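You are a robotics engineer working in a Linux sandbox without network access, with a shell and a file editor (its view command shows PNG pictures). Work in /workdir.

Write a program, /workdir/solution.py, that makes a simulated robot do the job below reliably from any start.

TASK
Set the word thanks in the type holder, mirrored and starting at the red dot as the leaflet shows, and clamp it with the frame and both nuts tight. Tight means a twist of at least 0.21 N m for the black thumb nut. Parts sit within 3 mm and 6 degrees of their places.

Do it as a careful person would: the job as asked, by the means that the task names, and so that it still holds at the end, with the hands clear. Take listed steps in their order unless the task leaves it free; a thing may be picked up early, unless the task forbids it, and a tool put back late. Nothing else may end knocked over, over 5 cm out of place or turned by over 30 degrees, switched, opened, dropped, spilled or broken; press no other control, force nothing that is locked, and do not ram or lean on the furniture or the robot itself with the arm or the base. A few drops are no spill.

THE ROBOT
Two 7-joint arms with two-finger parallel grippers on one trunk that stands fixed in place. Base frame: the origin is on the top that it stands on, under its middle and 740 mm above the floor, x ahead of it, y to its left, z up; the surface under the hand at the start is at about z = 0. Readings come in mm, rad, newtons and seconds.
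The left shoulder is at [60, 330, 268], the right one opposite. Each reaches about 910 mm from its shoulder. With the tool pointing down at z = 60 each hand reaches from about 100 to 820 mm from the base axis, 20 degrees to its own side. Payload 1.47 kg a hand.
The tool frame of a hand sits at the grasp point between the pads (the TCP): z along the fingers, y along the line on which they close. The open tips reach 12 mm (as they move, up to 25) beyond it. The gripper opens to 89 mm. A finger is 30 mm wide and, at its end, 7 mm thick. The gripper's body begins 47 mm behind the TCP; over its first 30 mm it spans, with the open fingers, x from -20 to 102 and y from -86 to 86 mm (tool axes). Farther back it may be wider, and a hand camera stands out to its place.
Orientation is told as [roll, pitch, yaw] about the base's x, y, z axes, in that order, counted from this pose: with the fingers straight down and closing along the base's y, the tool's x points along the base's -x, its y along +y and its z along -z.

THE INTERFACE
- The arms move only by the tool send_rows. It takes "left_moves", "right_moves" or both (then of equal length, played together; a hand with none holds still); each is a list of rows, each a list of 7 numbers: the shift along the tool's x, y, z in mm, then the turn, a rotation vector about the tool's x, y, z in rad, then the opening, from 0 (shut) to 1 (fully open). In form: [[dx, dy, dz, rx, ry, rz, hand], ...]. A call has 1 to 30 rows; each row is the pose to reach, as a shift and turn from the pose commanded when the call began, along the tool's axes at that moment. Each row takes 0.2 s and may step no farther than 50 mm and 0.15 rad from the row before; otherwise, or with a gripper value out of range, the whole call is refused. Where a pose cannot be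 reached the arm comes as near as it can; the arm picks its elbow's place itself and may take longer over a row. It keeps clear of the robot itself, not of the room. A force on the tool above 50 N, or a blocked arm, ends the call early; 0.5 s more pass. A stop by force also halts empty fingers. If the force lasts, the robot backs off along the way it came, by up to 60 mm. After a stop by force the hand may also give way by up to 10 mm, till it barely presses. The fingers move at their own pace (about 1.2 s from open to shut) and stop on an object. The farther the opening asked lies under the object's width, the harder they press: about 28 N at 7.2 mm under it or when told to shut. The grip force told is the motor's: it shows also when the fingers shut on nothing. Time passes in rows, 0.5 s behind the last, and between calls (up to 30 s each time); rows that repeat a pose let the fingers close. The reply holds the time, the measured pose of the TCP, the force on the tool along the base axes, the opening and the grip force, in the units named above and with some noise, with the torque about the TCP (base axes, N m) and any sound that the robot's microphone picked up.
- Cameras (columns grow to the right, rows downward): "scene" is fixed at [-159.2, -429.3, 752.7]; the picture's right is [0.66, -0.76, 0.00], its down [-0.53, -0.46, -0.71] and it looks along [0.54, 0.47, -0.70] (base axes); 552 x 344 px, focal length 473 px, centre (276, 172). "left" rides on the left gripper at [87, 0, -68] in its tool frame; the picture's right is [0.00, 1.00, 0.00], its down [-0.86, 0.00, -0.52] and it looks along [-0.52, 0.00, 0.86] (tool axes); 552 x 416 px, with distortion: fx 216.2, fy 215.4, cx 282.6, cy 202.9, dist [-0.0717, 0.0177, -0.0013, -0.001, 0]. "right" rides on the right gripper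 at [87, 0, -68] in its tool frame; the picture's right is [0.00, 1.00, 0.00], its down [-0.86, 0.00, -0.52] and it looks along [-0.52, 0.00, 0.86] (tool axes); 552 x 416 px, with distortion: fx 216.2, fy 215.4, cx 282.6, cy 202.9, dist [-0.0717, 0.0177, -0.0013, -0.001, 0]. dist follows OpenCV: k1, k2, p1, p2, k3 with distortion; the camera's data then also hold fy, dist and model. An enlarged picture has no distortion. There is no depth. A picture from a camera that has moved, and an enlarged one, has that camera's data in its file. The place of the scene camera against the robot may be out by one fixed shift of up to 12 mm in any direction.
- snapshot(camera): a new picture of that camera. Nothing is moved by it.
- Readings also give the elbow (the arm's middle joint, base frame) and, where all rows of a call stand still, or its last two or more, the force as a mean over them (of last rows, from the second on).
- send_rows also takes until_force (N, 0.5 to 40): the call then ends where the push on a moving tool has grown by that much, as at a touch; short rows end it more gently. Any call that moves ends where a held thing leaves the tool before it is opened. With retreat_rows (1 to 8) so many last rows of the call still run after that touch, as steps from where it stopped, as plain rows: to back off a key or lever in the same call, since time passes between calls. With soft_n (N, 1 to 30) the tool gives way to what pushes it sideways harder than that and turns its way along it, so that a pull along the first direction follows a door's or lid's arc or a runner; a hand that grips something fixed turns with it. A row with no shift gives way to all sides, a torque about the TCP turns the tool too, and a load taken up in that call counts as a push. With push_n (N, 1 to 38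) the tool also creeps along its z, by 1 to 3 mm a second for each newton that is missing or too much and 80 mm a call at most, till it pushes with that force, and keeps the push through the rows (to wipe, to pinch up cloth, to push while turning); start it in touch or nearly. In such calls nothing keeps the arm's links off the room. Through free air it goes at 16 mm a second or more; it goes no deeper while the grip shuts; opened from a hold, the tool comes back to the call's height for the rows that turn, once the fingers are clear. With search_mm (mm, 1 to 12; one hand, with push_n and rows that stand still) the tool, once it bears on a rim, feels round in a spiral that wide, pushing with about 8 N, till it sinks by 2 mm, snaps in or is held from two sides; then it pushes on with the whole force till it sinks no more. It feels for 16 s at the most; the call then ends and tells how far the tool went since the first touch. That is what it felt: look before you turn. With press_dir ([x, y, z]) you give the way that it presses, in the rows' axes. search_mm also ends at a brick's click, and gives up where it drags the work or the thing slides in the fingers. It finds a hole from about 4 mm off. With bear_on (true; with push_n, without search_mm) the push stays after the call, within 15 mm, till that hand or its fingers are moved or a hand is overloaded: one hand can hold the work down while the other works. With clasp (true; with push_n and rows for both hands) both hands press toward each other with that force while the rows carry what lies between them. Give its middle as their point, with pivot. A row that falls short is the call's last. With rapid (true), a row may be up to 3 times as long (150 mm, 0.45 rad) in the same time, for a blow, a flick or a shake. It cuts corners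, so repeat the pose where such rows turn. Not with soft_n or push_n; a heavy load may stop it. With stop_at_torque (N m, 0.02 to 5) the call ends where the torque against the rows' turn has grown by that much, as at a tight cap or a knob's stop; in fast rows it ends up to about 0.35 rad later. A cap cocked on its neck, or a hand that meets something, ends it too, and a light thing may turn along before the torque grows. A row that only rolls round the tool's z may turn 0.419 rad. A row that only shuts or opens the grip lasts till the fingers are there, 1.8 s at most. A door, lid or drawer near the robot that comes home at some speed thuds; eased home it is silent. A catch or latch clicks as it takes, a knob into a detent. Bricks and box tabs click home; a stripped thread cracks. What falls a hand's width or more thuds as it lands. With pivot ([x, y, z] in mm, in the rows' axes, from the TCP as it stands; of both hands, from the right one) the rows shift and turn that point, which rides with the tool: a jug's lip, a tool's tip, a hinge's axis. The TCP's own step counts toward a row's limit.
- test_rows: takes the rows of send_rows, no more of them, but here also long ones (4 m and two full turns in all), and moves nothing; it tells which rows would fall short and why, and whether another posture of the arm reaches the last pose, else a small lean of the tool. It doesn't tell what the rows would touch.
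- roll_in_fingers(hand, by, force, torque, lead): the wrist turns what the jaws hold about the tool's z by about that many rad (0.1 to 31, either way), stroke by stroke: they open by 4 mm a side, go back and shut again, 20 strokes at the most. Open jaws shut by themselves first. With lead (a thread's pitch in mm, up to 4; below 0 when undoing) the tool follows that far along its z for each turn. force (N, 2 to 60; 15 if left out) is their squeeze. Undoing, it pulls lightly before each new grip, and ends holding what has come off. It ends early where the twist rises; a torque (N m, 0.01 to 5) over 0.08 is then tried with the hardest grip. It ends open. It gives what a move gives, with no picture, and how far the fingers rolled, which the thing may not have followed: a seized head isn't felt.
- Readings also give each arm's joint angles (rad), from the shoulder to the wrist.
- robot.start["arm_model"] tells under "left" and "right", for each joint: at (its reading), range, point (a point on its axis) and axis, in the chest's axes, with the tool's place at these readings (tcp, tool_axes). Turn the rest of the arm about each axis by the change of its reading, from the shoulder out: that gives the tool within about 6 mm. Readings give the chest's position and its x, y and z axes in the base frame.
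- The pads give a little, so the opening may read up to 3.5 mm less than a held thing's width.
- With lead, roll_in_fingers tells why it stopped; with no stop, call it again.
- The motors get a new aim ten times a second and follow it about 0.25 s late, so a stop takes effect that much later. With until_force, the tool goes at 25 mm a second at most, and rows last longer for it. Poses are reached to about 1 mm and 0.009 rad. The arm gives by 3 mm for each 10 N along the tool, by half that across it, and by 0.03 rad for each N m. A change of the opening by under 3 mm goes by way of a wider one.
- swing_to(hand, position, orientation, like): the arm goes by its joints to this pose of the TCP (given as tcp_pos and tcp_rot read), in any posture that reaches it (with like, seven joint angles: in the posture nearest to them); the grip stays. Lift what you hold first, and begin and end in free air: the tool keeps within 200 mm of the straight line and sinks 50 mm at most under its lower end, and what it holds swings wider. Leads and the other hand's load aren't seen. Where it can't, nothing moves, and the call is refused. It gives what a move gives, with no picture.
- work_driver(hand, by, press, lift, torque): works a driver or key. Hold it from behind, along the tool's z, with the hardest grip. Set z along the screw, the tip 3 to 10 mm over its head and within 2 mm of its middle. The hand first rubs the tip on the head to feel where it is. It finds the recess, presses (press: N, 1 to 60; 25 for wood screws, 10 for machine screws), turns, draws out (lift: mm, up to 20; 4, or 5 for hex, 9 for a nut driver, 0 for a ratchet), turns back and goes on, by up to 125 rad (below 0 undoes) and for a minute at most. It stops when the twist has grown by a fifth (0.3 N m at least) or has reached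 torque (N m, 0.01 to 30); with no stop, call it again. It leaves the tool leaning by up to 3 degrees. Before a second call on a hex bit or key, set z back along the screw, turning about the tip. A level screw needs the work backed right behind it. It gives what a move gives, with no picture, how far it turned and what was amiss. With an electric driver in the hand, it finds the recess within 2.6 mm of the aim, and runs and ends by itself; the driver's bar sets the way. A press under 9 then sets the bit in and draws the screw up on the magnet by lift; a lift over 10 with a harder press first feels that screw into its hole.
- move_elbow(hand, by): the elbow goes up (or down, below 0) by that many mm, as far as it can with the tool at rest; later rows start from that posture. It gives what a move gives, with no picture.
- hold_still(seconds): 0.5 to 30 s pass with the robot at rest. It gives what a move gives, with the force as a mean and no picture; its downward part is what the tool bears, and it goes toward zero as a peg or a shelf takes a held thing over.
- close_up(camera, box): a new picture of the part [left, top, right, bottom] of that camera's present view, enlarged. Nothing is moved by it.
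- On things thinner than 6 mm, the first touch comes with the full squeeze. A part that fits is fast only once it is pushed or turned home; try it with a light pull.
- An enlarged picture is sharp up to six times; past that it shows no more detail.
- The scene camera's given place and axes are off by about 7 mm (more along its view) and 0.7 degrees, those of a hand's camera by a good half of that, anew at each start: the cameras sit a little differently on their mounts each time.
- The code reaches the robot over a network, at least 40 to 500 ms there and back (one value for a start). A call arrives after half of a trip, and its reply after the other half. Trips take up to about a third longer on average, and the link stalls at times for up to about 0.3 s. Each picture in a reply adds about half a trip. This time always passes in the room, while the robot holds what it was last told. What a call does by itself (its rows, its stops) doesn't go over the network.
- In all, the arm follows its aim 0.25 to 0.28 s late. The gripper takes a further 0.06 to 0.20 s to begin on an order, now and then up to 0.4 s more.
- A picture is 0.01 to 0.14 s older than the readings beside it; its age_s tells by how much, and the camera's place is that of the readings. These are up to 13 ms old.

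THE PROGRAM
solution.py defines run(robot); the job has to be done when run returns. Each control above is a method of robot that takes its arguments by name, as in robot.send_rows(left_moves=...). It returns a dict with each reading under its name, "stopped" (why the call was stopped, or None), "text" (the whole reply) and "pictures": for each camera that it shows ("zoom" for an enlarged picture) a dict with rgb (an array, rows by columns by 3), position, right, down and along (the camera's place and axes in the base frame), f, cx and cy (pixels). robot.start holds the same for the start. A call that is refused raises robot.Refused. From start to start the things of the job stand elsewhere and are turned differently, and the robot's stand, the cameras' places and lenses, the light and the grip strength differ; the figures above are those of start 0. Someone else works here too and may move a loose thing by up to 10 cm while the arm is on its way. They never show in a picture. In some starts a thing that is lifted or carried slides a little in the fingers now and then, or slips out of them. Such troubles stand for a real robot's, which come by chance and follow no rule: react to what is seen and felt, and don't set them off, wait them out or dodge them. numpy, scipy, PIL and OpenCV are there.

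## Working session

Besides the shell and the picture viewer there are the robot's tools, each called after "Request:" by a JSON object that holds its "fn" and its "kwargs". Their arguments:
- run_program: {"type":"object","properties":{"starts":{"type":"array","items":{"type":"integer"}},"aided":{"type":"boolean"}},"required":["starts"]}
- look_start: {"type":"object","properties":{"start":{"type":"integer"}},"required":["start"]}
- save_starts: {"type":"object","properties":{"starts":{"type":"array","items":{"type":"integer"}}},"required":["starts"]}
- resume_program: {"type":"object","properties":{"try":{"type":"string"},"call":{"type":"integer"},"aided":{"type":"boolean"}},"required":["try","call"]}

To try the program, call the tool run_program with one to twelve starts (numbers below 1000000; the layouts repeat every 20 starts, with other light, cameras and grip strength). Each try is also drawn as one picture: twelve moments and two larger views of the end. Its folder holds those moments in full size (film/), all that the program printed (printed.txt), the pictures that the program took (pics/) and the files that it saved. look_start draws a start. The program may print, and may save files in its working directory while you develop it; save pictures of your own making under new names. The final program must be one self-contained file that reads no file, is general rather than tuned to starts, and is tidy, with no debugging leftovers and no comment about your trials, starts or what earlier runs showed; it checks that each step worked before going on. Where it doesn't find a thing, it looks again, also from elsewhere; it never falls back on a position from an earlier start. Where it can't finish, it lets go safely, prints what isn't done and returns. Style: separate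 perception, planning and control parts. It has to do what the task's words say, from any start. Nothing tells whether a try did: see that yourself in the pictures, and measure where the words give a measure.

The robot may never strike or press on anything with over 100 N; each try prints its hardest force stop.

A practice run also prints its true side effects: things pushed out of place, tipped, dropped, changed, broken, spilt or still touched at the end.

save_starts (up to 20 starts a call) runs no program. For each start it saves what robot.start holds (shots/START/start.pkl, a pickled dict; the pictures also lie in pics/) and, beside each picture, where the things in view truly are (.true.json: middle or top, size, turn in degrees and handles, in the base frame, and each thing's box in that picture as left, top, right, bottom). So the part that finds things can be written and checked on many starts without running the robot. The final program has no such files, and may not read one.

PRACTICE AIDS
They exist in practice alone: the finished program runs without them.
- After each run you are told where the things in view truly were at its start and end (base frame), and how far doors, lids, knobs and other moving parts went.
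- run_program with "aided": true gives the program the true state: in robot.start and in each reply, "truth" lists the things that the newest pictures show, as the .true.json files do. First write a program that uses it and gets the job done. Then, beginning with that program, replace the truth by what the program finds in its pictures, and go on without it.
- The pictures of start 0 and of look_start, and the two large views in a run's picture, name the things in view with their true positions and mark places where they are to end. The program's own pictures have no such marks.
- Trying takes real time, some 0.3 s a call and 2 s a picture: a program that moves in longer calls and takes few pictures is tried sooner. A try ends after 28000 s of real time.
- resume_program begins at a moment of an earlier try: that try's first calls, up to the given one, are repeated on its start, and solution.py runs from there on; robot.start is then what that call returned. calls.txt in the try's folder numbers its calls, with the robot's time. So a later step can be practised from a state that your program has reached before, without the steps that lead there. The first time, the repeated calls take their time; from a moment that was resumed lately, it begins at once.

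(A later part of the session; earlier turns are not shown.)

Request:
{"fn": "run_program", "kwargs": {"starts": [142,143,145,146,147,149,152,153,154,156,158,159]}}

```text
start 142: the program ran to its end; ended at 1195 s after 616 calls; force stops 0; side effects: none; picture: runs/054_start142/film.png
truly, at the start (base frame, mm): type holder middle [345.0, -24.0, 30.0], turned -95.0 degrees; letter t type middle [409.0, 141.0, 25.0], turned -63.0 degrees; letter h type middle [256.0, -187.0, 25.0], turned 69.0 degrees; letter a type middle [260.0, 213.0, 25.0], turned -149.0 degrees; letter n type middle [233.0, -286.0, 25.0], turned 36.0 degrees; letter k type middle [392.0, 263.0, 25.0], turned 35.0 degrees; letter s type middle [353.0, 327.0, 17.0], turned 153.0 degrees; blue clamp frame middle [455.0, -10.0, 21.0], turned -90.0 degrees; black thumb nut middle [432.0, -195.0, 15.0], turned -155.0 degrees; black thumb nut middle [397.0, -320.0, 11.0], turned -2.0 degrees; type project board middle [370.0, -10.0, 9.0], turned -90.0 degrees; leaflet middle [635.0, -10.0, 133.0], turned -90.0 degrees
truly, at the end (base frame, mm): type holder middle [344.0, -25.0, 30.0], turned -94.0 degrees; letter t type middle [340.0, -78.0, 37.0], turned -94.0 degrees; letter h type middle [342.0, -57.0, 37.0], turned 86.0 degrees; letter a type middle [344.0, -34.0, 37.0], turned -94.0 degrees; letter n type middle [346.0, -12.0, 37.0], turned 86.0 degrees; letter k type middle [347.0, 8.0, 37.0], turned -94.0 degrees; letter s type middle [348.0, 27.0, 37.0], turned -94.0 degrees; blue clamp frame middle [344.0, -25.0, 34.0], turned -94.0 degrees; black thumb nut middle [337.0, -125.0, 44.0], turned -160.0 degrees; black thumb nut middle [352.0, 74.0, 44.0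], turned 141.0 degrees
Setback: the letter A has slipped out of the fingers.
Setback: the letter N has slipped out of the fingers.
Setback: the letter N has slipped out of the fingers.
The word is set and clamped.

start 143: the program ran to its end; ended at 1096 s after 617 calls; force stops 0; side effects: none; picture: runs/054_start143/film.png
truly, at the start (base frame, mm): type holder middle [230.0, -10.0, 30.0], turned -90.0 degrees; letter t type middle [281.0, 154.0, 25.0], turned -48.0 degrees; letter h type middle [254.0, -197.0, 25.0], turned -131.0 degrees; letter a type middle [136.0, 112.0, 25.0], turned -57.0 degrees; letter n type middle [206.0, -339.0, 11.0], turned -76.0 degrees; letter k type middle [287.0, 261.0, 25.0], turned 37.0 degrees; letter s type middle [193.0, 227.0, 25.0], turned -22.0 degrees; blue clamp frame middle [355.0, -10.0, 21.0], turned -90.0 degrees; black thumb nut middle [300.0, -195.0, 15.0], turned 90.0 degrees; black thumb nut middle [280.0, -387.0, 7.0], turned -124.0 degrees; leaflet middle [538.0, -53.0, 133.0], turned -89.0 degrees; type project board middle [270.0, -10.0, 9.0], turned -90.0 degrees
truly, at the end (base frame, mm): type holder middle [230.0, -9.0, 30.0], turned -90.0 degrees; letter t type middle [230.0, -62.0, 37.0], turned -90.0 degrees; letter h type middle [230.0, -41.0, 37.0], turned 90.0 degrees; letter a type middle [230.0, -18.0, 37.0], turned -90.0 degrees; letter n type middle [229.0, 4.0, 37.0], turned -90.0 degrees; letter k type middle [230.0, 25.0, 37.0], turned -90.0 degrees; letter s type middle [229.0, 43.0, 37.0], turned 90.0 degrees; blue clamp frame middle [230.0, -8.0, 34.0], turned -90.0 degrees; black thumb nut middle [229.0, 91.0, 44.0], turned 86.0 degrees; black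 thumb nut middle [230.0, -109.0, 44.0], turned -66.0 degrees
The word is set and clamped.

start 145: the program ran to its end; ended at 1187 s after 584 calls; force stops 0; side effects: none; picture: runs/054_start145/film.png
truly, at the start (base frame, mm): type holder middle [209.0, -113.0, 28.0], turned -120.0 degrees; letter t type middle [385.0, 96.0, 25.0], turned 144.0 degrees; letter h type middle [339.0, -250.0, 25.0], turned -156.0 degrees; letter a type middle [294.0, 117.0, 25.0], turned -36.0 degrees; letter n type middle [251.0, -304.0, 25.0], turned 60.0 degrees; letter k type middle [360.0, 158.0, 25.0], turned 47.0 degrees; letter s type middle [414.0, 246.0, 17.0], turned -91.0 degrees; blue clamp frame middle [455.0, -110.0, 21.0], turned -90.0 degrees; black thumb nut middle [390.0, -255.0, 15.0], turned 106.0 degrees; black thumb nut middle [365.0, -347.0, 15.0], turned 81.0 degrees; type project board middle [370.0, -110.0, 9.0], turned -90.0 degrees; leaflet middle [635.0, -125.0, 133.0], turned -91.0 degrees
truly, at the end (base frame, mm): type holder middle [207.0, -113.0, 28.0], turned -120.0 degrees; letter t type middle [180.0, -158.0, 34.0], turned -120.0 degrees; letter h type middle [191.0, -140.0, 34.0], turned -120.0 degrees; letter a type middle [202.0, -120.0, 35.0], turned -120.0 degrees; letter n type middle [213.0, -101.0, 36.0], turned 60.0 degrees; letter k type middle [223.0, -84.0, 37.0], turned -120.0 degrees; letter s type middle [232.0, -68.0, 38.0], turned -120.0 degrees; blue clamp frame middle [207.0, -113.0, 33.0], turned -120.0 degrees; black thumb nut middle [256.0, -26.0, 46.0], turned 111.0 degrees; black thumb nut middle [156.0, -199.0, 39.0], turned -157.0 degrees
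Setback: the letter H is no longer where it was.
The word is set and clamped.

start 146: the program ran to its end; ended at 1150 s after 621 calls; force stops 0; side effects: none; picture: runs/054_start146/film.png
truly, at the start (base frame, mm): type holder middle [244.0, 63.0, 30.0], turned 105.0 degrees; letter t type middle [345.0, 127.0, 25.0], turned -102.0 degrees; letter h type middle [144.0, -124.0, 12.0], turned -9.0 degrees; letter a type middle [189.0, 241.0, 25.0], turned 134.0 degrees; letter n type middle [273.0, -252.0, 25.0], turned 76.0 degrees; letter k type middle [375.0, 299.0, 25.0], turned 38.0 degrees; letter s type middle [308.0, 311.0, 25.0], turned -174.0 degrees; blue clamp frame middle [405.0, 40.0, 21.0], turned -90.0 degrees; black thumb nut middle [350.0, -58.0, 15.0], turned 90.0 degrees; black thumb nut middle [338.0, -179.0, 15.0], turned 148.0 degrees; leaflet middle [585.0, 40.0, 133.0], turned -90.0 degrees; type project board middle [320.0, 40.0, 9.0], turned -90.0 degrees
truly, at the end (base frame, mm): type holder middle [244.0, 64.0, 30.0], turned 105.0 degrees; letter t type middle [231.0, 115.0, 37.0], turned 104.0 degrees; letter h type middle [236.0, 94.0, 37.0], turned 104.0 degrees; letter a type middle [242.0, 72.0, 37.0], turned 104.0 degrees; letter n type middle [247.0, 50.0, 37.0], turned 104.0 degrees; letter k type middle [252.0, 31.0, 37.0], turned 104.0 degrees; letter s type middle [257.0, 13.0, 37.0], turned 104.0 degrees; blue clamp frame middle [243.0, 63.0, 34.0], turned -76.0 degrees; black thumb nut middle [269.0, -33.0, 44.0], turned 98.0 degrees; black thumb nut middle [218.0, 160.0, 44.0], turned 130.0 degrees
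Setback: the nut is no longer where it was.
The word is set and clamped.

start 147: the program ran to its end; ended at 1165 s after 593 calls; force stops 0; side effects: none; picture: runs/054_start147/film.png
truly, at the start (base frame, mm): type holder middle [327.0, -30.0, 30.0], turned -91.0 degrees; letter t type middle [370.0, 173.0, 25.0], turned 94.0 degrees; letter h type middle [267.0, -185.0, 25.0], turned -13.0 degrees; letter a type middle [250.0, 57.0, 25.0], turned -79.0 degrees; letter n type middle [231.0, -245.0, 25.0], turned 54.0 degrees; letter k type middle [373.0, 248.0, 25.0], turned -179.0 degrees; letter s type middle [195.0, 249.0, 8.0], turned -44.0 degrees; blue clamp frame middle [452.0, -32.0, 21.0], turned -91.0 degrees; black thumb nut middle [389.0, -111.0, 15.0], turned -175.0 degrees; black thumb nut middle [367.0, -273.0, 15.0], turned -14.0 degrees; type project board middle [367.0, -31.0, 9.0], turned -91.0 degrees; leaflet middle [635.0, -10.0, 133.0], turned -90.0 degrees
truly, at the end (base frame, mm): type holder middle [328.0, -32.0, 30.0], turned -91.0 degrees; letter t type middle [327.0, -85.0, 37.0], turned -91.0 degrees; letter h type middle [327.0, -64.0, 37.0], turned -91.0 degrees; letter a type middle [327.0, -40.0, 37.0], turned -91.0 degrees; letter n type middle [328.0, -19.0, 37.0], turned -91.0 degrees; letter k type middle [328.0, 2.0, 37.0], turned -91.0 degrees; letter s type middle [328.0, 20.0, 37.0], turned 89.0 degrees; blue clamp frame middle [328.0, -32.0, 34.0], turned -91.0 degrees; black thumb nut middle [329.0, 68.0, 44.0], turned -156.0 degrees; black thumb nut middle [326.0, -132.0, 44.0], turned -5.0 degrees
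The word is set and clamped.

start 149: the program ran to its end; ended at 1114 s after 656 calls; force stops 0; side effects: none; picture: runs/054_start149/film.png
truly, at the start (base frame, mm): type holder middle [211.0, -2.0, 27.0], turned -93.0 degrees; letter t type middle [399.0, 126.0, 25.0], turned -73.0 degrees; letter h type middle [363.0, -256.0, 25.0], turned 162.0 degrees; letter a type middle [323.0, 202.0, 25.0], turned -104.0 degrees; letter n type middle [288.0, -289.0, 25.0], turned 169.0 degrees; letter k type middle [388.0, 262.0, 25.0], turned 31.0 degrees; letter s type middle [310.0, 287.0, 25.0], turned -74.0 degrees; blue clamp frame middle [455.0, -10.0, 21.0], turned -90.0 degrees; black thumb nut middle [381.0, -145.0, 15.0], turned -105.0 degrees; black thumb nut middle [422.0, -302.0, 15.0], turned -75.0 degrees; leaflet middle [635.0, 23.0, 133.0], turned -89.0 degrees; type project board middle [370.0, -10.0, 9.0], turned -90.0 degrees
truly, at the end (base frame, mm): type holder middle [207.0, -2.0, 27.0], turned -91.0 degrees; letter t type middle [205.0, -55.0, 34.0], turned -91.0 degrees; letter h type middle [205.0, -34.0, 34.0], turned -91.0 degrees; letter a type middle [206.0, -10.0, 34.0], turned -91.0 degrees; letter n type middle [206.0, 12.0, 34.0], turned -91.0 degrees; letter k type middle [206.0, 32.0, 34.0], turned -91.0 degrees; letter s type middle [207.0, 50.0, 34.0], turned -91.0 degrees; blue clamp frame middle [207.0, -2.0, 32.0], turned -91.0 degrees; black thumb nut middle [203.0, -102.0, 41.0], turned -126.0 degrees; black thumb nut middle [207.0, 98.0, 41.0], turned -38.0 degrees
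Setback: the holder with its red dot was not found.
Setback: the letter H has slipped out of the fingers.
Setback: the letter N has slipped out of the fingers.
The word is set and clamped.

start 152: the program ran to its end; ended at 984 s after 529 calls; force stops 0; side effects: none; picture: runs/054_start152/film.png
truly, at the start (base frame, mm): type holder middle [215.0, 25.0, 28.0], turned -96.0 degrees; letter t type middle [372.0, 137.0, 25.0], turned -109.0 degrees; letter h type middle [331.0, -177.0, 25.0], turned -77.0 degrees; letter a type middle [261.0, 208.0, 25.0], turned -103.0 degrees; letter n type middle [218.0, -243.0, 22.0], turned 116.0 degrees; letter k type middle [395.0, 350.0, 17.0], turned 155.0 degrees; letter s type middle [275.0, 322.0, 17.0], turned -103.0 degrees; blue clamp frame middle [458.0, -17.0, 21.0], turned -89.0 degrees; black thumb nut middle [439.0, -190.0, 15.0], turned 14.0 degrees; black thumb nut middle [378.0, -278.0, 15.0], turned 105.0 degrees; type project board middle [373.0, -18.0, 9.0], turned -89.0 degrees; leaflet middle [635.0, -10.0, 133.0], turned -90.0 degrees
truly, at the end (base frame, mm): type holder middle [212.0, 24.0, 27.0], turned -95.0 degrees; letter t type middle [205.0, -28.0, 34.0], turned -95.0 degrees; letter h type middle [207.0, -7.0, 34.0], turned 85.0 degrees; letter a type middle [209.0, 16.0, 34.0], turned -95.0 degrees; letter n type middle [211.0, 38.0, 35.0], turned 85.0 degrees; letter k type middle [213.0, 58.0, 35.0], turned -95.0 degrees; letter s type middle [215.0, 76.0, 35.0], turned 85.0 degrees; blue clamp frame middle [211.0, 24.0, 32.0], turned -95.0 degrees; black thumb nut middle [201.0, -75.0, 40.0], turned 50.0 degrees; black thumb nut middle [218.0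, 124.0, 43.0], turned -161.0 degrees
The word is set and clamped.

start 153: the program ran to its end; ended at 1183 s after 615 calls; force stops 0; side effects: none; picture: runs/054_start153/film.png
truly, at the start (base frame, mm): type holder middle [239.0, 105.0, 30.0], turned 139.0 degrees; letter t type middle [381.0, 262.0, 25.0], turned -58.0 degrees; letter h type middle [202.0, -61.0, 25.0], turned 76.0 degrees; letter a type middle [317.0, 294.0, 25.0], turned 51.0 degrees; letter n type middle [303.0, -143.0, 25.0], turned -159.0 degrees; letter k type middle [388.0, 339.0, 25.0], turned 12.0 degrees; letter s type middle [208.0, 448.0, 17.0], turned -109.0 degrees; blue clamp frame middle [405.0, 90.0, 21.0], turned -90.0 degrees; black thumb nut middle [380.0, -103.0, 15.0], turned 66.0 degrees; black thumb nut middle [381.0, -182.0, 15.0], turned 8.0 degrees; leaflet middle [588.0, 69.0, 133.0], turned -91.0 degrees; type project board middle [320.0, 90.0, 9.0], turned -90.0 degrees
truly, at the end (base frame, mm): type holder middle [239.0, 106.0, 30.0], turned 138.0 degrees; letter t type middle [200.0, 141.0, 37.0], turned 138.0 degrees; letter h type middle [215.0, 127.0, 37.0], turned -42.0 degrees; letter a type middle [233.0, 112.0, 37.0], turned 138.0 degrees; letter n type middle [249.0, 97.0, 37.0], turned 138.0 degrees; letter k type middle [264.0, 83.0, 37.0], turned 138.0 degrees; letter s type middle [278.0, 71.0, 37.0], turned 138.0 degrees; blue clamp frame middle [239.0, 106.0, 34.0], turned -42.0 degrees; black thumb nut middle [164.0, 172.0, 44.0], turned -18.0 degrees; black thumb nut middle [314.0, 39.0, 44.0], turned -19.0 degrees
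Setback: the letter K does not sit in its place.
The word is set and clamped.

start 154: the program ran to its end; ended at 1345 s after 792 calls; force stops 0; side effects: none; picture: runs/054_start154/film.png
truly, at the start (base frame, mm): type holder middle [220.0, -108.0, 29.0], turned -57.0 degrees; letter t type middle [395.0, 107.0, 25.0], turned 83.0 degrees; letter h type middle [272.0, -259.0, 25.0], turned 6.0 degrees; letter a type middle [187.0, 132.0, 11.0], turned 163.0 degrees; letter n type middle [277.0, -310.0, 25.0], turned 171.0 degrees; letter k type middle [424.0, 145.0, 25.0], turned -94.0 degrees; letter s type middle [201.0, 195.0, 8.0], turned -34.0 degrees; blue clamp frame middle [455.0, -110.0, 21.0], turned -90.0 degrees; black thumb nut middle [383.0, -216.0, 15.0], turned -133.0 degrees; black thumb nut middle [358.0, -280.0, 15.0], turned 50.0 degrees; leaflet middle [629.0, -47.0, 133.0], turned -89.0 degrees; type project board middle [370.0, -110.0, 9.0], turned -90.0 degrees
truly, at the end (base frame, mm): type holder middle [217.0, -110.0, 29.0], turned -58.0 degrees; letter t type middle [244.0, -154.0, 39.0], turned -58.0 degrees; letter h type middle [232.0, -136.0, 38.0], turned 122.0 degrees; letter a type middle [220.0, -116.0, 37.0], turned -58.0 degrees; letter n type middle [208.0, -98.0, 36.0], turned -58.0 degrees; letter k type middle [198.0, -81.0, 35.0], turned -58.0 degrees; letter s type middle [188.0, -66.0, 34.0], turned 122.0 degrees; blue clamp frame middle [217.0, -110.0, 34.0], turned -58.0 degrees; black thumb nut middle [162.0, -25.0, 39.0], turned -155.0 degrees; black thumb nut middle [269.0, -194.0, 48.0], turned 27.0 degrees
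Setback: the letter T is no longer where it was.
Setback: the letter N does not sit in its place.
The word is set and clamped.

start 156: the program ran to its end; ended at 955 s after 508 calls; force stops 0; side effects: none; picture: runs/054_start156/film.png
truly, at the start (base frame, mm): type holder middle [306.0, -122.0, 30.0], turned -57.0 degrees; letter t type middle [400.0, 43.0, 25.0], turned 119.0 degrees; letter h type middle [295.0, -275.0, 25.0], turned 140.0 degrees; letter a type middle [267.0, 26.0, 25.0], turned 63.0 degrees; letter n type middle [239.0, -361.0, 25.0], turned 24.0 degrees; letter k type middle [376.0, 139.0, 25.0], turned 167.0 degrees; letter s type middle [338.0, 124.0, 25.0], turned 16.0 degrees; blue clamp frame middle [455.0, -110.0, 21.0], turned -90.0 degrees; black thumb nut middle [430.0, -267.0, 15.0], turned -139.0 degrees; black thumb nut middle [428.0, -420.0, 11.0], turned 32.0 degrees; leaflet middle [635.0, -110.0, 133.0], turned -90.0 degrees; type project board middle [370.0, -110.0, 9.0], turned -90.0 degrees
truly, at the end (base frame, mm): type holder middle [306.0, -122.0, 29.0], turned -57.0 degrees; letter t type middle [334.0, -167.0, 37.0], turned -57.0 degrees; letter h type middle [323.0, -149.0, 37.0], turned -57.0 degrees; letter a type middle [310.0, -129.0, 37.0], turned -57.0 degrees; letter n type middle [299.0, -111.0, 37.0], turned 123.0 degrees; letter k type middle [287.0, -94.0, 37.0], turned -57.0 degrees; letter s type middle [276.0, -78.0, 37.0], turned -57.0 degrees; blue clamp frame middle [305.0, -122.0, 34.0], turned -57.0 degrees; black thumb nut middle [360.0, -206.0, 44.0], turned -148.0 degrees; black thumb nut middle [251.0, -38.0, 44.0], turned -100.0 degrees
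The word is set and clamped.

start 158: the program ran to its end; ended at 1337 s after 722 calls; force stops 0; side effects: none; picture: runs/054_start158/film.png
truly, at the start (base frame, mm): type holder middle [220.0, -23.0, 30.0], turned 87.0 degrees; letter t type middle [290.0, 184.0, 25.0], turned -172.0 degrees; letter h type middle [177.0, -216.0, 25.0], turned 45.0 degrees; letter a type middle [183.0, 211.0, 25.0], turned -169.0 degrees; letter n type middle [227.0, -340.0, 17.0], turned 164.0 degrees; letter k type middle [288.0, 283.0, 25.0], turned 83.0 degrees; letter s type middle [97.0, 234.0, 8.0], turned -162.0 degrees; blue clamp frame middle [355.0, -10.0, 21.0], turned -90.0 degrees; black thumb nut middle [297.0, -154.0, 15.0], turned 147.0 degrees; black thumb nut middle [313.0, -244.0, 15.0], turned 108.0 degrees; leaflet middle [538.0, -62.0, 133.0], turned -89.0 degrees; type project board middle [270.0, -10.0, 9.0], turned -90.0 degrees
truly, at the end (base frame, mm): type holder middle [219.0, -23.0, 30.0], turned 87.0 degrees; letter t type middle [223.0, 29.0, 37.0], turned 87.0 degrees; letter h type middle [222.0, 8.0, 37.0], turned -93.0 degrees; letter a type middle [219.0, -15.0, 37.0], turned 87.0 degrees; letter n type middle [219.0, -37.0, 37.0], turned -93.0 degrees; letter k type middle [217.0, -57.0, 37.0], turned 87.0 degrees; letter s type middle [217.0, -75.0, 37.0], turned 87.0 degrees; blue clamp frame middle [220.0, -24.0, 34.0], turned -93.0 degrees; black thumb nut middle [225.0, 77.0, 44.0], turned 111.0 degrees; black thumb nut middle [214.0, -123.0, 44.0], turned 81.0 degrees
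The word is set and clamped.

start 159: the program ran to its end; ended at 1500 s after 836 calls; force stops 0; side effects: none; picture: runs/054_start159/film.png
truly, at the start (base frame, mm): type holder middle [182.0, 84.0, 30.0], turned 50.0 degrees; letter t type middle [324.0, 294.0, 25.0], turned 125.0 degrees; letter h type middle [106.0, -69.0, 21.0], turned 117.0 degrees; letter a type middle [137.0, 229.0, 25.0], turned -58.0 degrees; letter n type middle [116.0, -154.0, 23.0], turned -100.0 degrees; letter k type middle [272.0, 363.0, 25.0], turned 102.0 degrees; letter s type middle [172.0, 349.0, 25.0], turned -171.0 degrees; blue clamp frame middle [355.0, 90.0, 21.0], turned -90.0 degrees; black thumb nut middle [265.0, -104.0, 15.0], turned 86.0 degrees; black thumb nut middle [241.0, -201.0, 15.0], turned 167.0 degrees; leaflet middle [542.0, 100.0, 133.0], turned -90.0 degrees; type project board middle [270.0, 90.0, 9.0], turned -90.0 degrees
truly, at the end (base frame, mm): type holder middle [181.0, 84.0, 29.0], turned 50.0 degrees; letter t type middle [215.0, 125.0, 37.0], turned 50.0 degrees; letter h type middle [202.0, 109.0, 37.0], turned 50.0 degrees; letter a type middle [187.0, 91.0, 37.0], turned 50.0 degrees; letter n type middle [173.0, 74.0, 37.0], turned -130.0 degrees; letter k type middle [160.0, 59.0, 37.0], turned 50.0 degrees; letter s type middle [148.0, 45.0, 37.0], turned 50.0 degrees; blue clamp frame middle [180.0, 85.0, 34.0], turned -130.0 degrees; black thumb nut middle [117.0, 8.0, 50.0], turned 35.0 degrees; black thumb nut middle [246.0, 161.0, 44.0], turned -137.0 degrees
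Setback: the holder is no longer where it was.
Setback: no free way for the right hand.
Setback: no hand has room to turn the nut.
Setback: no hand has room to turn the nut.
Setback: no hand has room to turn the nut.
Setback: no hand has room to turn the nut.
Setback: no hand has room to turn the nut.
Setback: no hand has room to turn the nut.
Setback: no hand has room to turn the nut.
Setback: no hand has room to turn the nut.
Setback: no hand has room to turn the nut.
Setback: no hand has room to turn the nut.
Setback: no hand has room to turn the nut.
Setback: no hand has room to turn the nut.
Setback: no hand has room to turn the nut.
Setback: no hand has room to turn the nut.
Not done: a nut is not tight.
```

```bash
cd /workdir; cp -r src bak/src_054; cat src/e_plan.py
```

```text
# ======================================================================================
# Planning: grips and moves
# ======================================================================================

FINGER_PLAY = 10.0  # how much wider than a part the fingers open
STAND_OFF = 70.0  # from how far behind a grip the part is looked at
STEEPEST_TOOL = 66.0
LEANS = [turn("y", lean) for lean in (0, -12, 12, -24, 24)]  # of the tool, for seats in a tight place
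CARRY_HEIGHT = 22.0  # low, but so that the finger tips clear a part that has fallen from them
DRAG_LENGTHS = (40.0, 20.0)
TRAVEL_HEIGHTS = (110, 0, 150, 200, 270)  # the usual one first
SIDESTEPS = at_height(np.r_[ring(80, 6)[:, ::-1], ring(180, 6)], 15)
DETOURS = [(-55, 400, 160), (-40, 290, 200), (-25, 240, 220), (0, 240, 200), (25, 240, 200)]  # bearing, radius, height


@dataclass(eq=False)
class Grip:
    """The tool's pose in a part's frame and the width that the fingers close on."""

    tool: np.ndarray
    width: float
    weakness: float = 0.0

    def twins(self, shape):
        """The same grip from each side from which a shape looks the same."""
        return [Grip(yaw @ self.tool, self.width, self.weakness) for yaw in yaws(360 / shape.symmetry)]


@dataclass(eq=False)
class Move:
    """A hand takes a part to its seat or, with a goal, sets it down elsewhere."""

    cost: float
    hand: "Hand"
    grip: Grip
    goal: np.ndarray = None

    def __lt__(self, other):
        return self.cost < other.cost


NO_MOVE = Move(np.inf, None, None)
EASY, HARD = 1.8, 3.5  # costs from which one more move, or several, are worth a thought


def effort(first, last):
    """About how many seconds a swing between two postures takes."""
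    return 0.8 + abs(last - first).max()


def round_shoulder(hand, bearing, radius, height, yaw):
    """An upright tool pose, given from the hand's shoulder; the bearing counts outward."""
    return (shift(*hand.arm.shoulder[:2]) @ turn("z", hand.sign * bearing) @ shift(radius, 0, height)
            @ turn("z", hand.sign * yaw) @ DOWN)


def first_postures(hand):
    """The way to the table while the room is still unknown: close round the shoulder, without turning the wrist."""
    x, y, _ = hand.aim[:3, 3] - hand.arm.shoulder
    outward = hand.sign * np.degrees(np.arctan2(y, x))
    drawn_in = [(outward, 230), (-15, 230)] if outward > -15 else []
    return [np.r_[hand.arm.solve(round_shoulder(hand, bearing, radius, 300, 0))[:6], hand.joints[6]]
            for bearing, radius in (*drawn_in, (-36, 272))]


def setting_grips(shape):
    """Grips from above with which a part can be seated."""
    if shape is NUT:
        width, tips, turns = NUT_FLATS, (4.5, 6.5, 8.5), LEANS
    elif shape is FRAME:
        width, tips, turns = FRAME_WIDTH, (-2.5, 1.2), LEANS[:1]
    else:
        width, tips, turns = TYPE_DEPTH, (16, 20), [lean @ yaw for lean in LEANS[:3] for yaw in yaws(180)]
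    for axes, (rank, tip) in itertools.product(turns, enumerate(tips)):
        tool = shift(z=tip + tip_reach(width)) @ axes @ DOWN
        if shape in TYPES.values():  # the fingers stay clear of the foot and of the letter before
            x, _, z = moved(tool, gripper_shape(width).cloud).T
            tool = shift(shape.corners[:, 0].max() - 3 - x[z < LETTER_HEIGHT].max(), 0, tip - z.min()) @ tool
        yield Grip(tool, width, 0.3 * rank + tilt(axes) / 40)


def standing_attitude(part):
    """Upright. A fallen nut is too small for the fingers to turn it all the way, so it is left to sink upright."""
    if part.shape is not NUT or tilt(part.pose) < UPRIGHT:
        return np.eye(4)
    return rigid(spin(unit(np.cross(part.pose[:3, 2], UP)) * np.radians(tilt(part.pose) - 25)) @ part.pose[:3, :3])


def side_attitudes(shape):
    """The attitudes halfway to upright: a small part comes to lie on a side, the frame leans so that it sinks flat."""
    if shape is FRAME:
        return [turn("x", roll) for roll in (-15, 15, -40, 40)]
    if shape is NUT:
        return [turn("y", 100) @ yaw for yaw in yaws(60)]
    return [turn("y", 90) @ yaw for yaw in yaws(180)]


def grip_faces(shape):
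    """Pairs of opposite faces or edges: their middle with y across them, their distance and half sizes."""
    if shape is NUT:
        return [(shift(z=8.5) @ yaw, NUT_FLATS, (3, 5)) for yaw in yaws(30, 180)]
    if shape is FRAME:
        kinds = [(grid((0, -30, 30), [0], [0]), FRAME_WIDTH, 2),  # across both bars
                 (grid((0, -30, 30), (-17, 17), [0]), 10.0, 2),  # across one bar
                 (grid([0], (-17, 17), (-15, 15)), 11.0, 2),  # across one bar, aslant
                 (grid((-79, 79), (-12, 12), [90]), FRAME_HEIGHT, 10)]  # across its thickness
        return [(shift(x, y, FRAME_HEIGHT / 2) @ turn("x", roll), width, (12, half))
                for places, width, half in kinds for x, y, roll in places]
    half, body = shape.corners[:, 0].max(), shift(z=(FOOT_HEIGHT + TYPE_HEIGHT) / 2)
    return [(body, TYPE_DEPTH, (half, 11)), (shift(z=FOOT_HEIGHT / 2), FOOT_DEPTH, (half, 6)),
            (shift(z=TYPE_HEIGHT / 2) @ turn("z", 90), 2 * half, (TYPE_DEPTH / 2, 16)),
            (shift(z=LETTER_HEIGHT / 2) @ turn("x", 90), LETTER_HEIGHT, (half - 2, 8))]


def turning_grips(part, attitude, obstacles):
    """Grips with which a part can be taken as it lies and set down in another attitude."""
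    ground = Part(part.shape, attitude).lowest + (1 if part.shape is FRAME else 2.5)
    for middle, width, (half_x, half_z) in grip_faces(part.shape):
        face = moved(middle, grid(np.linspace(-half_x, half_x, 9), [0], np.linspace(-half_z, half_z, 9)))
        fingers = Shape("fingers", gripper_shape(width + 7).solids[:4])
        for roll in np.arange(0, 360, 7.5):
            tool = middle @ turn("y", roll)
            if max(tilt(pose @ tool @ DOWN) for pose in (part.pose, attitude)) > STEEPEST_TOOL:
                continue
            options = []
            for aside, depth in grid(np.arange(-16, 17, 4), np.arange(-6, 13)):
                pose = tool @ shift(aside, 0, depth - tip_reach(width))
                x, _, z = moved(inverse(pose), face).T
                options.append((np.mean((abs(x) < 14) & (z < tip_reach(width) - 1)) - abs(aside) / 400, pose))
            for cover, pose in sorted(options, key=lambda option: -option[0]):
                points = moved(pose, fingers.cloud)
                if (cover > 0.18 and moved(attitude, points)[:, 2].min() > ground
                        and moved(part.pose, points)[:, 2].min() > 2
                        and Part(fingers, pose).distance(part.shape.cloud).min() > 3
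                        and clearance(Part(fingers, part.pose @ pose), obstacles) > 2):
                    yield from (Grip(pose @ yaw, width, 1 - cover) for yaw in yaws(180))
                    break


def dragging_grips(part, step):
    """Grips of no width: the shut fingers stand in the frame's window, or rest on a small part with an edge."""
    if part.shape is FRAME:
        leans = [turn(axis, lean) for axis in "xy" for lean in (-20, 20)] + [np.eye(4)]
        ahead = 40 * unit(step) @ part.pose[:3, 0]
        for lean, yaw in itertools.product(leans, yaws(180)):
            yield Grip(shift(ahead, 0, 2 + tilt(lean) / 4) @ lean @ yaw @ shift(z=tip_reach(0)) @ DOWN, 0)
        return
    points = part.cloud[length((part.cloud - part.middle)[:, :2]) < part.shape.radius / 8 + 6]
    top = points[points[:, 2] > points[:, 2].max() - 1.5].mean(0)
    tips = at_height(rectangle(FINGER_HALF - 2, 6), tip_reach(0))
    for bearing, yaw in itertools.product(yaws(30), yaws(90)):
        axes = bearing @ turn("y", 45) @ yaw @ DOWN
        corners = moved(axes, tips)
        contact = corners[corners[:, 2] < corners[:, 2].min() + 0.1].mean(0)
        yield Grip(inverse(part.pose) @ shift(*top - contact) @ axes, 0)


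class Roadmap:
    """Finds ways that keep an arm and its load clear of everything. A stop is (tool pose, joints)."""

    def __init__(self, hand, obstacles, other_arm, things):
        self.hand, self.arm, self.obstacles, self.other_arm = hand, hand.arm, obstacles, other_arm
        self.barred = []  # poses that the robot has refused
        self.footprints = hand.load and KDTree(np.vstack([part.cloud[:, :2] for part in things]))

    def room(self, joints):
        """The distances from the obstacles and from the robot itself."""
        tool = self.arm.forward(joints)[0]
        least = min(clearance(body.carried(tool), self.obstacles) for body in self.hand.bodies)
        return np.minimum(self.arm.rooms(joints, self.obstacles, self.other_arm), (least, np.inf))

    def free(self, first, last):
        start, end = self.room(first), self.room(last)
        least = np.minimum(start - 2, 0.6 * np.minimum(start, end).clip(0, (20, 10)))
        postures = np.linspace(first, last, int(10 * effort(first, last)))[1:-1]
        return all(end > least) and all(all(self.room(joints) > least) for joints in postures)

    def hazard(self, first, last):
        """The cost of the length of a leg, and more of that on which the load hangs over other things."""
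        if not self.hand.load:
            return 0.0
        track = np.array([self.arm.forward(joints)[0][:2, 3] for joints in np.linspace(first, last, 12)])
        exposed = ramp(self.footprints.query((track[1:] + track[:-1]) / 2)[0], 35, 15)
        return length(np.diff(track, axis=0)) @ (1 + 12 * exposed) / 400

    def stops(self, poses):
        pairs = [(pose, self.arm.solve(pose)) for pose in poses
                 if not any(near(pose, bar, 1, 1) for bar in self.barred)]
        return [(pose, joints) for pose, joints in pairs if joints is not None and self.arm.strain(joints) < np.inf]

    def above(self, pose, joints):
        """The stops straight above one that can be reached from it."""
        poses = [shift(z=rise) @ pose for rise in {max(0.0, z - pose[2, 3]) for z in TRAVEL_HEIGHTS}]
        pairs = [(pose, self.arm.solve(pose, joints)) for pose in poses]
        return [(pose, raised) for pose, raised in pairs if raised is not None and self.free(joints, raised)]

    def route(self, goal):
        """The quickest way: the hand rises to the first stop, swings to the others and sinks to the goal."""
        hand = self.hand
        detours = [round_shoulder(hand, *detour, yaw) for detour in DETOURS for yaw in (90, 180, 270)]
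        detours += [shift(*step) @ pose for step in SIDESTEPS for pose in (hand.aim, goal)]
        ends = self.stops(pose for end in self.stops([goal]) for pose, _ in self.above(*end))
        targets = ends + [stop for stop in self.stops(detours) if min(self.room(stop[1])) > 5]
        stops = targets + self.above(hand.aim, hand.joints)
        climbs = [abs(pose[2, 3] - TRAVEL_HEIGHTS[0]) / 100 for pose, _ in stops]
        queue, reached = [(0.0, climbs[index], [index]) for index in range(len(targets), len(stops))], set()
        while queue and ends:
            _, spent, way = heapq.heappop(queue)
            joints = stops[way[-1]][1]
            if way[-1] in reached or len(way) > 1 and not self.free(stops[way[-2]][1], joints):
                continue
            if way[-1] < len(ends):
                return [stops[index] for index in way]
            reached.add(way[-1])
            for index, (_, posture) in enumerate(targets):
                total = spent + effort(joints, posture) + self.hazard(joints, posture)
                rest = climbs[index] if index < len(ends) else effort(posture, ends[0][1])
                heapq.heappush(queue, (total + rest, total, way + [index]))
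        raise NoWay(f"no free way for the {hand.side} hand")

    def lowest(self, tool, joints):
        """The height to which the tool can sink from a pose to carry its load low."""
        spare = self.hand.load.carried(tool).lowest - BOARD_TOP - CARRY_HEIGHT
        steps = int(np.ceil(spare / 12))
        for _ in range(steps):
            lower = shift(z=-spare / steps) @ tool
            joints = self.arm.solve(lower, joints)
            if joints is None or min(self.room(joints)) < 12:
                break
            tool = lower
        return tool[2, 3]

    def trail(self, goal, stride):
        """Tool poses a stride apart along the route to a goal; a load keeps as low as it can."""
        stops = self.route(goal)
        postures = [stops[0][1]]
        for (start, first), (end, last) in zip(stops, stops[1:]):
            steps = max(apart(start, end)[0] / stride, abs(last - first).max() / 0.1)
            postures += list(np.linspace(first, last, int(1.2 * steps) + 2)[1:])
        poses = np.array([self.arm.forward(joints)[0] for joints in postures])
        if self.hand.load:
            order = np.arange(len(poses))
            slopes = stride * (abs(order[:, None] - order) - 1).clip(0)
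            heights = ([self.lowest(*stop) for stop in zip(poses, postures)] - slopes).max(1)
            poses[:, 2, 3] = np.minimum(poses[:, 2, 3], heights)
        return [*poses, goal]


class Planner:
    """Chooses hands, grips, free places and routes."""

    def __init__(self, scene, hands):
        self.scene, self.hands = scene, hands
        self.failures = []  # (hand, tool pose) of grips that did not work

    def obstacles(self, but=None):
        return [part for part in (self.scene.board, *self.scene.fixtures, *self.scene.things(but)) if part]

    def other(self, hand):
        return next(other for other in self.hands if other is not hand)

    @lru_cache(maxsize=None)
    def parking(self, hand):
        """The free pose that keeps a hand farthest out of the other one's way."""
        bodies = [Part(hand_shape(FULL_GAP), round_shoulder(hand, bearing, 245, 220, yaw))
                  for bearing in range(-10, 51, 5) for yaw in range(60, 301, 30)]
        return max(bodies, key=lambda body: (min(20, clearance(body, self.scene.fixtures)),
                                             (hand.sign * body.cloud[:, 1]).min())).pose

    @lru_cache(maxsize=None)
    def parked(self, hand):
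        return hand.arm.balls(hand.arm.solve(self.parking(hand)))

    def cost(self, hand, tool, gaps, but=None):
        """How awkward a tool pose is; infinite where it cannot be reached or something is in the way."""
        bodies = [Part(hand_shape(round(gap)), tool) for gap in gaps]
        room = min(clearance(body, self.obstacles(but)) for body in bodies)
        joints = hand.arm.solve(tool) if room > 0.5 else None
        if joints is None:
            return np.inf
        rooms = np.minimum(hand.arm.rooms(joints, self.scene.fixtures, self.parked(self.other(hand))),
                           (clearance(bodies[0], self.scene.fixtures), 30))
        crowding = 0.5 / room + (1 - min(rooms) / 30) ** 2 if min(rooms) > 0 else np.inf
        crossing = max(0.0, 100 - hand.sign * tool[1, 3]) / 800
        failures = sum(other is hand and near(tool, pose, 15, 20) for other, pose in self.failures)
        turning = abs(joints - hand.joints).max() / 30
        slant = tilt(tool @ DOWN) / 200 + 0.4 * ramp(tilt(tool @ NOMINAL_MOUNT @ DOWN), 50, 70)
        return hand.arm.strain(joints) + crowding + crossing + turning + failures + slant

    def grip_cost(self, hand, pose, grip, but=None):
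        """The cost of holding a part at a pose with a grip, and of the way there."""
        tool, wide = pose @ grip.tool, grip.width + FINGER_PLAY
        cost = self.cost(hand, tool, (wide, grip.width), but)
        return cost if cost == np.inf else max(cost, self.cost(hand, tool @ shift(z=-STAND_OFF), (wide,), but))

    def seating(self, hand, grip, seat, but=None):
        """(cost, twin) for the easiest way to fill a seat with a part held by a grip."""
        return min(((self.grip_cost(hand, self.scene.holder.pose @ twin.pose, grip, but), twin)
                    for twin in seat.twins()), key=lambda pair: pair[0])

    def picks(self, part, grips, count):
        """For each hand the easiest moves that take a part with one of the grips, sorted by cost."""
        moves = []
        for hand in self.hands:
            own = [Move(grip.weakness + self.grip_cost(hand, part.pose, grip, part), hand, grip) for grip in grips]
            moves += sorted(own)[:count]
        return sorted(move for move in moves if move.cost < np.inf)

    def seatings(self, seat, but):
        """The easiest moves that fill a seat, not counting the taking of the part."""
        moves = sorted(Move(grip.weakness + self.seating(hand, grip, seat, but)[0], hand, grip)
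                       for hand in self.hands for grip in setting_grips(seat.shape))
        return [move for move in moves[:16] if move.cost < np.inf]

    def seating_move(self, part, seatings):
        best = NO_MOVE
        for move in seatings:
            if move.cost < best.cost and tilt(part.pose) < UPRIGHT:
                best = min(best, *(Move(move.cost + self.grip_cost(move.hand, part.pose, grip, part), move.hand, grip)
                                   for grip in move.grip.twins(part.shape)))
        return best

    def free_places(self, hand, shape, but=None):
        """Some places on the board with room round them: handy for a hand, then for both."""
        places = moved(self.scene.board.pose, grid(np.arange(-110, 91, 20), np.arange(-260, 261, 20), [RAIL_TOP - 2]))
        room = np.min([part.distance(places) for part in (*self.scene.fixtures, *self.scene.things(but))], 0)
        merit = np.where(room < min(35, shape.radius + 10), -np.inf, room.clip(max=70))
        own, other = (abs(length((places - each.arm.shoulder)[:, :2]) - 380) / 6 for each in (hand, self.other(hand)))
        for stretch in (own, own, own, np.maximum(own, other), np.maximum(own, other)):
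            if merit.max() > -np.inf:
                place = places[np.argmax(merit - stretch)]
                merit[length(places - place) < 70] = -np.inf
                yield place

    def set_downs(self, hand, shape, grip, attitude, but=None):
        """Poses at which a hand can set a part down in an attitude, the easy ones first."""
        goals = [rested(shape, yaw @ attitude, place, BOARD_TOP)
                 for place in self.free_places(hand, shape, but) for yaw in yaws(30)]
        goals = [(self.grip_cost(hand, goal.pose, grip, but), goal.pose) for goal in goals
                 if clearance(goal, self.scene.fixtures + self.scene.things(but)) > 5]
        return [pose for cost, pose in sorted(goals, key=itemgetter(0)) if cost < np.inf]

    def turning_move(self, part, attitude, sequel=None):
        """Sets a part down in an attitude, if possible so that the move which the sequel plans is easy."""
        best, good_enough = NO_MOVE, EASY
        for move in self.picks(part, list(turning_grips(part, attitude, self.obstacles(part))), 3):
            for goal in self.set_downs(move.hand, part.shape, move.grip, attitude, part)[:12]:
                after = min(HARD, sequel(Part(part.shape, goal)).cost) if sequel else 0
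                best = min(best, Move(max(move.cost, after) + 0.5, move.hand, move.grip, goal))
                good_enough += 0.06
                if best.cost < max(move.cost, good_enough) + 0.6:
                    return best
        return best

    def dragging_move(self, part):
        """Draws a part toward more room with the shut fingers."""
        board, walls = self.scene.board, [self.scene.holder, *self.scene.fixtures]
        least = min(0.0, clearance(part, [board, *walls]))
        ways = [(heading(part.pose) @ yaw)[:3, 0] for yaw in yaws(90 if part.shape is FRAME else 22.5)]
        steps = [reach * way for reach in DRAG_LENGTHS for way in ways
                 if all(clearance(part.carried(shift(*share * reach * way + 2 * UP)), [board, *walls]) > least
                        for share in (0.3, 0.6, 1))]
        for step in sorted(steps, key=lambda step: -min(wall.distance(part.middle + step) for wall in walls)):
            goal = shift(*step) @ part.pose
            for move in self.picks(part, list(dragging_grips(part, step)), 8):
                if self.grip_cost(move.hand, goal, move.grip, part) < np.inf:
                    return Move(HARD + move.cost, move.hand, move.grip, goal)
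        return NO_MOVE

    def next_move(self, part, seat):
        """Takes a part to its seat. Where that is not easy, stands it or else lays it in a free place."""
        def stand_up(thing, sequel=None):
            return self.turning_move(thing, standing_attitude(thing), sequel)

        seatings = self.seatings(seat, part)
        if not seatings:
            raise Setback(f"no hand can reach the seat of the {seat.shape.name}")
        to_seat = partial(self.seating_move, seatings=seatings)
        best = to_seat(part)
        if best.cost > EASY:
            best = min(best, stand_up(part, sequel=part.shape is seat.shape and to_seat))
        as_it_lies = [rigid(part.pose[:3, :3])] if tilt(part.pose) > UPRIGHT and part.shape is not FRAME else []
        for attitude in side_attitudes(part.shape) + as_it_lies:
            if best.cost > HARD:
                best = min(best, self.turning_move(part, attitude, stand_up))
        if best.cost > HARD + 1:
            best = min(best, self.dragging_move(part))
        if best.cost == np.inf:
            raise Setback(f"no hand can reach the {part.shape.name} where it is")
        return best

    def strokes(self, nut):
        """(hand, tool pose, degrees): where and how far a hand can turn a seated nut in one stroke."""
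        options = []
        for hand, lean in itertools.product(self.hands, LEANS):
            tools = [nut.pose @ shift(z=7 + tip_reach(NUT_FLATS)) @ DOWN @ yaw @ lean for yaw in yaws(15)]
            costs = [self.grip_cost(hand, tool, Grip(np.eye(4), NUT_FLATS + 4)) + tilt(lean) / 40 for tool in tools] * 2
            options += [(max(costs[first:first + steps + 1]) + 4 / steps, hand, tools[first], 15 * steps)
                        for first in range(0, 24, 2) for steps in range(2, 11, 2)]
        cost, *stroke = min(options, key=lambda option: option[0])
        if cost == np.inf:
            raise Setback("no hand has room to turn the nut")
        return stroke

    def lift(self, hand):
        """The pose to which a hand lifts what it has taken: straight up, or aslant where that is roomier.
        A small part may go back along the tool; the frame goes square to its face, so that it hooks no letter."""
        def room(step):
            tools = [shift(*share * step) @ hand.aim for share in shares]
            return sum(min(10, *(clearance(body.carried(tool), self.obstacles()) for body in hand.bodies))
                       for tool in tools)

        if hand.load.shape is FRAME:
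            aslant, shares = CARRY_HEIGHT * hand.source[:3, 2], (0.2, 0.4, 0.6, 1)
        else:
            aslant, shares = 5 * UP - 50 * hand.aim[:3, 2], (1,)
        return shift(*max((CARRY_HEIGHT * UP, aslant), key=room)) @ hand.aim

    def roadmap(self, hand):
        other = self.other(hand)
        return Roadmap(hand, self.obstacles(), other.arm.balls(other.joints), self.scene.things())
```

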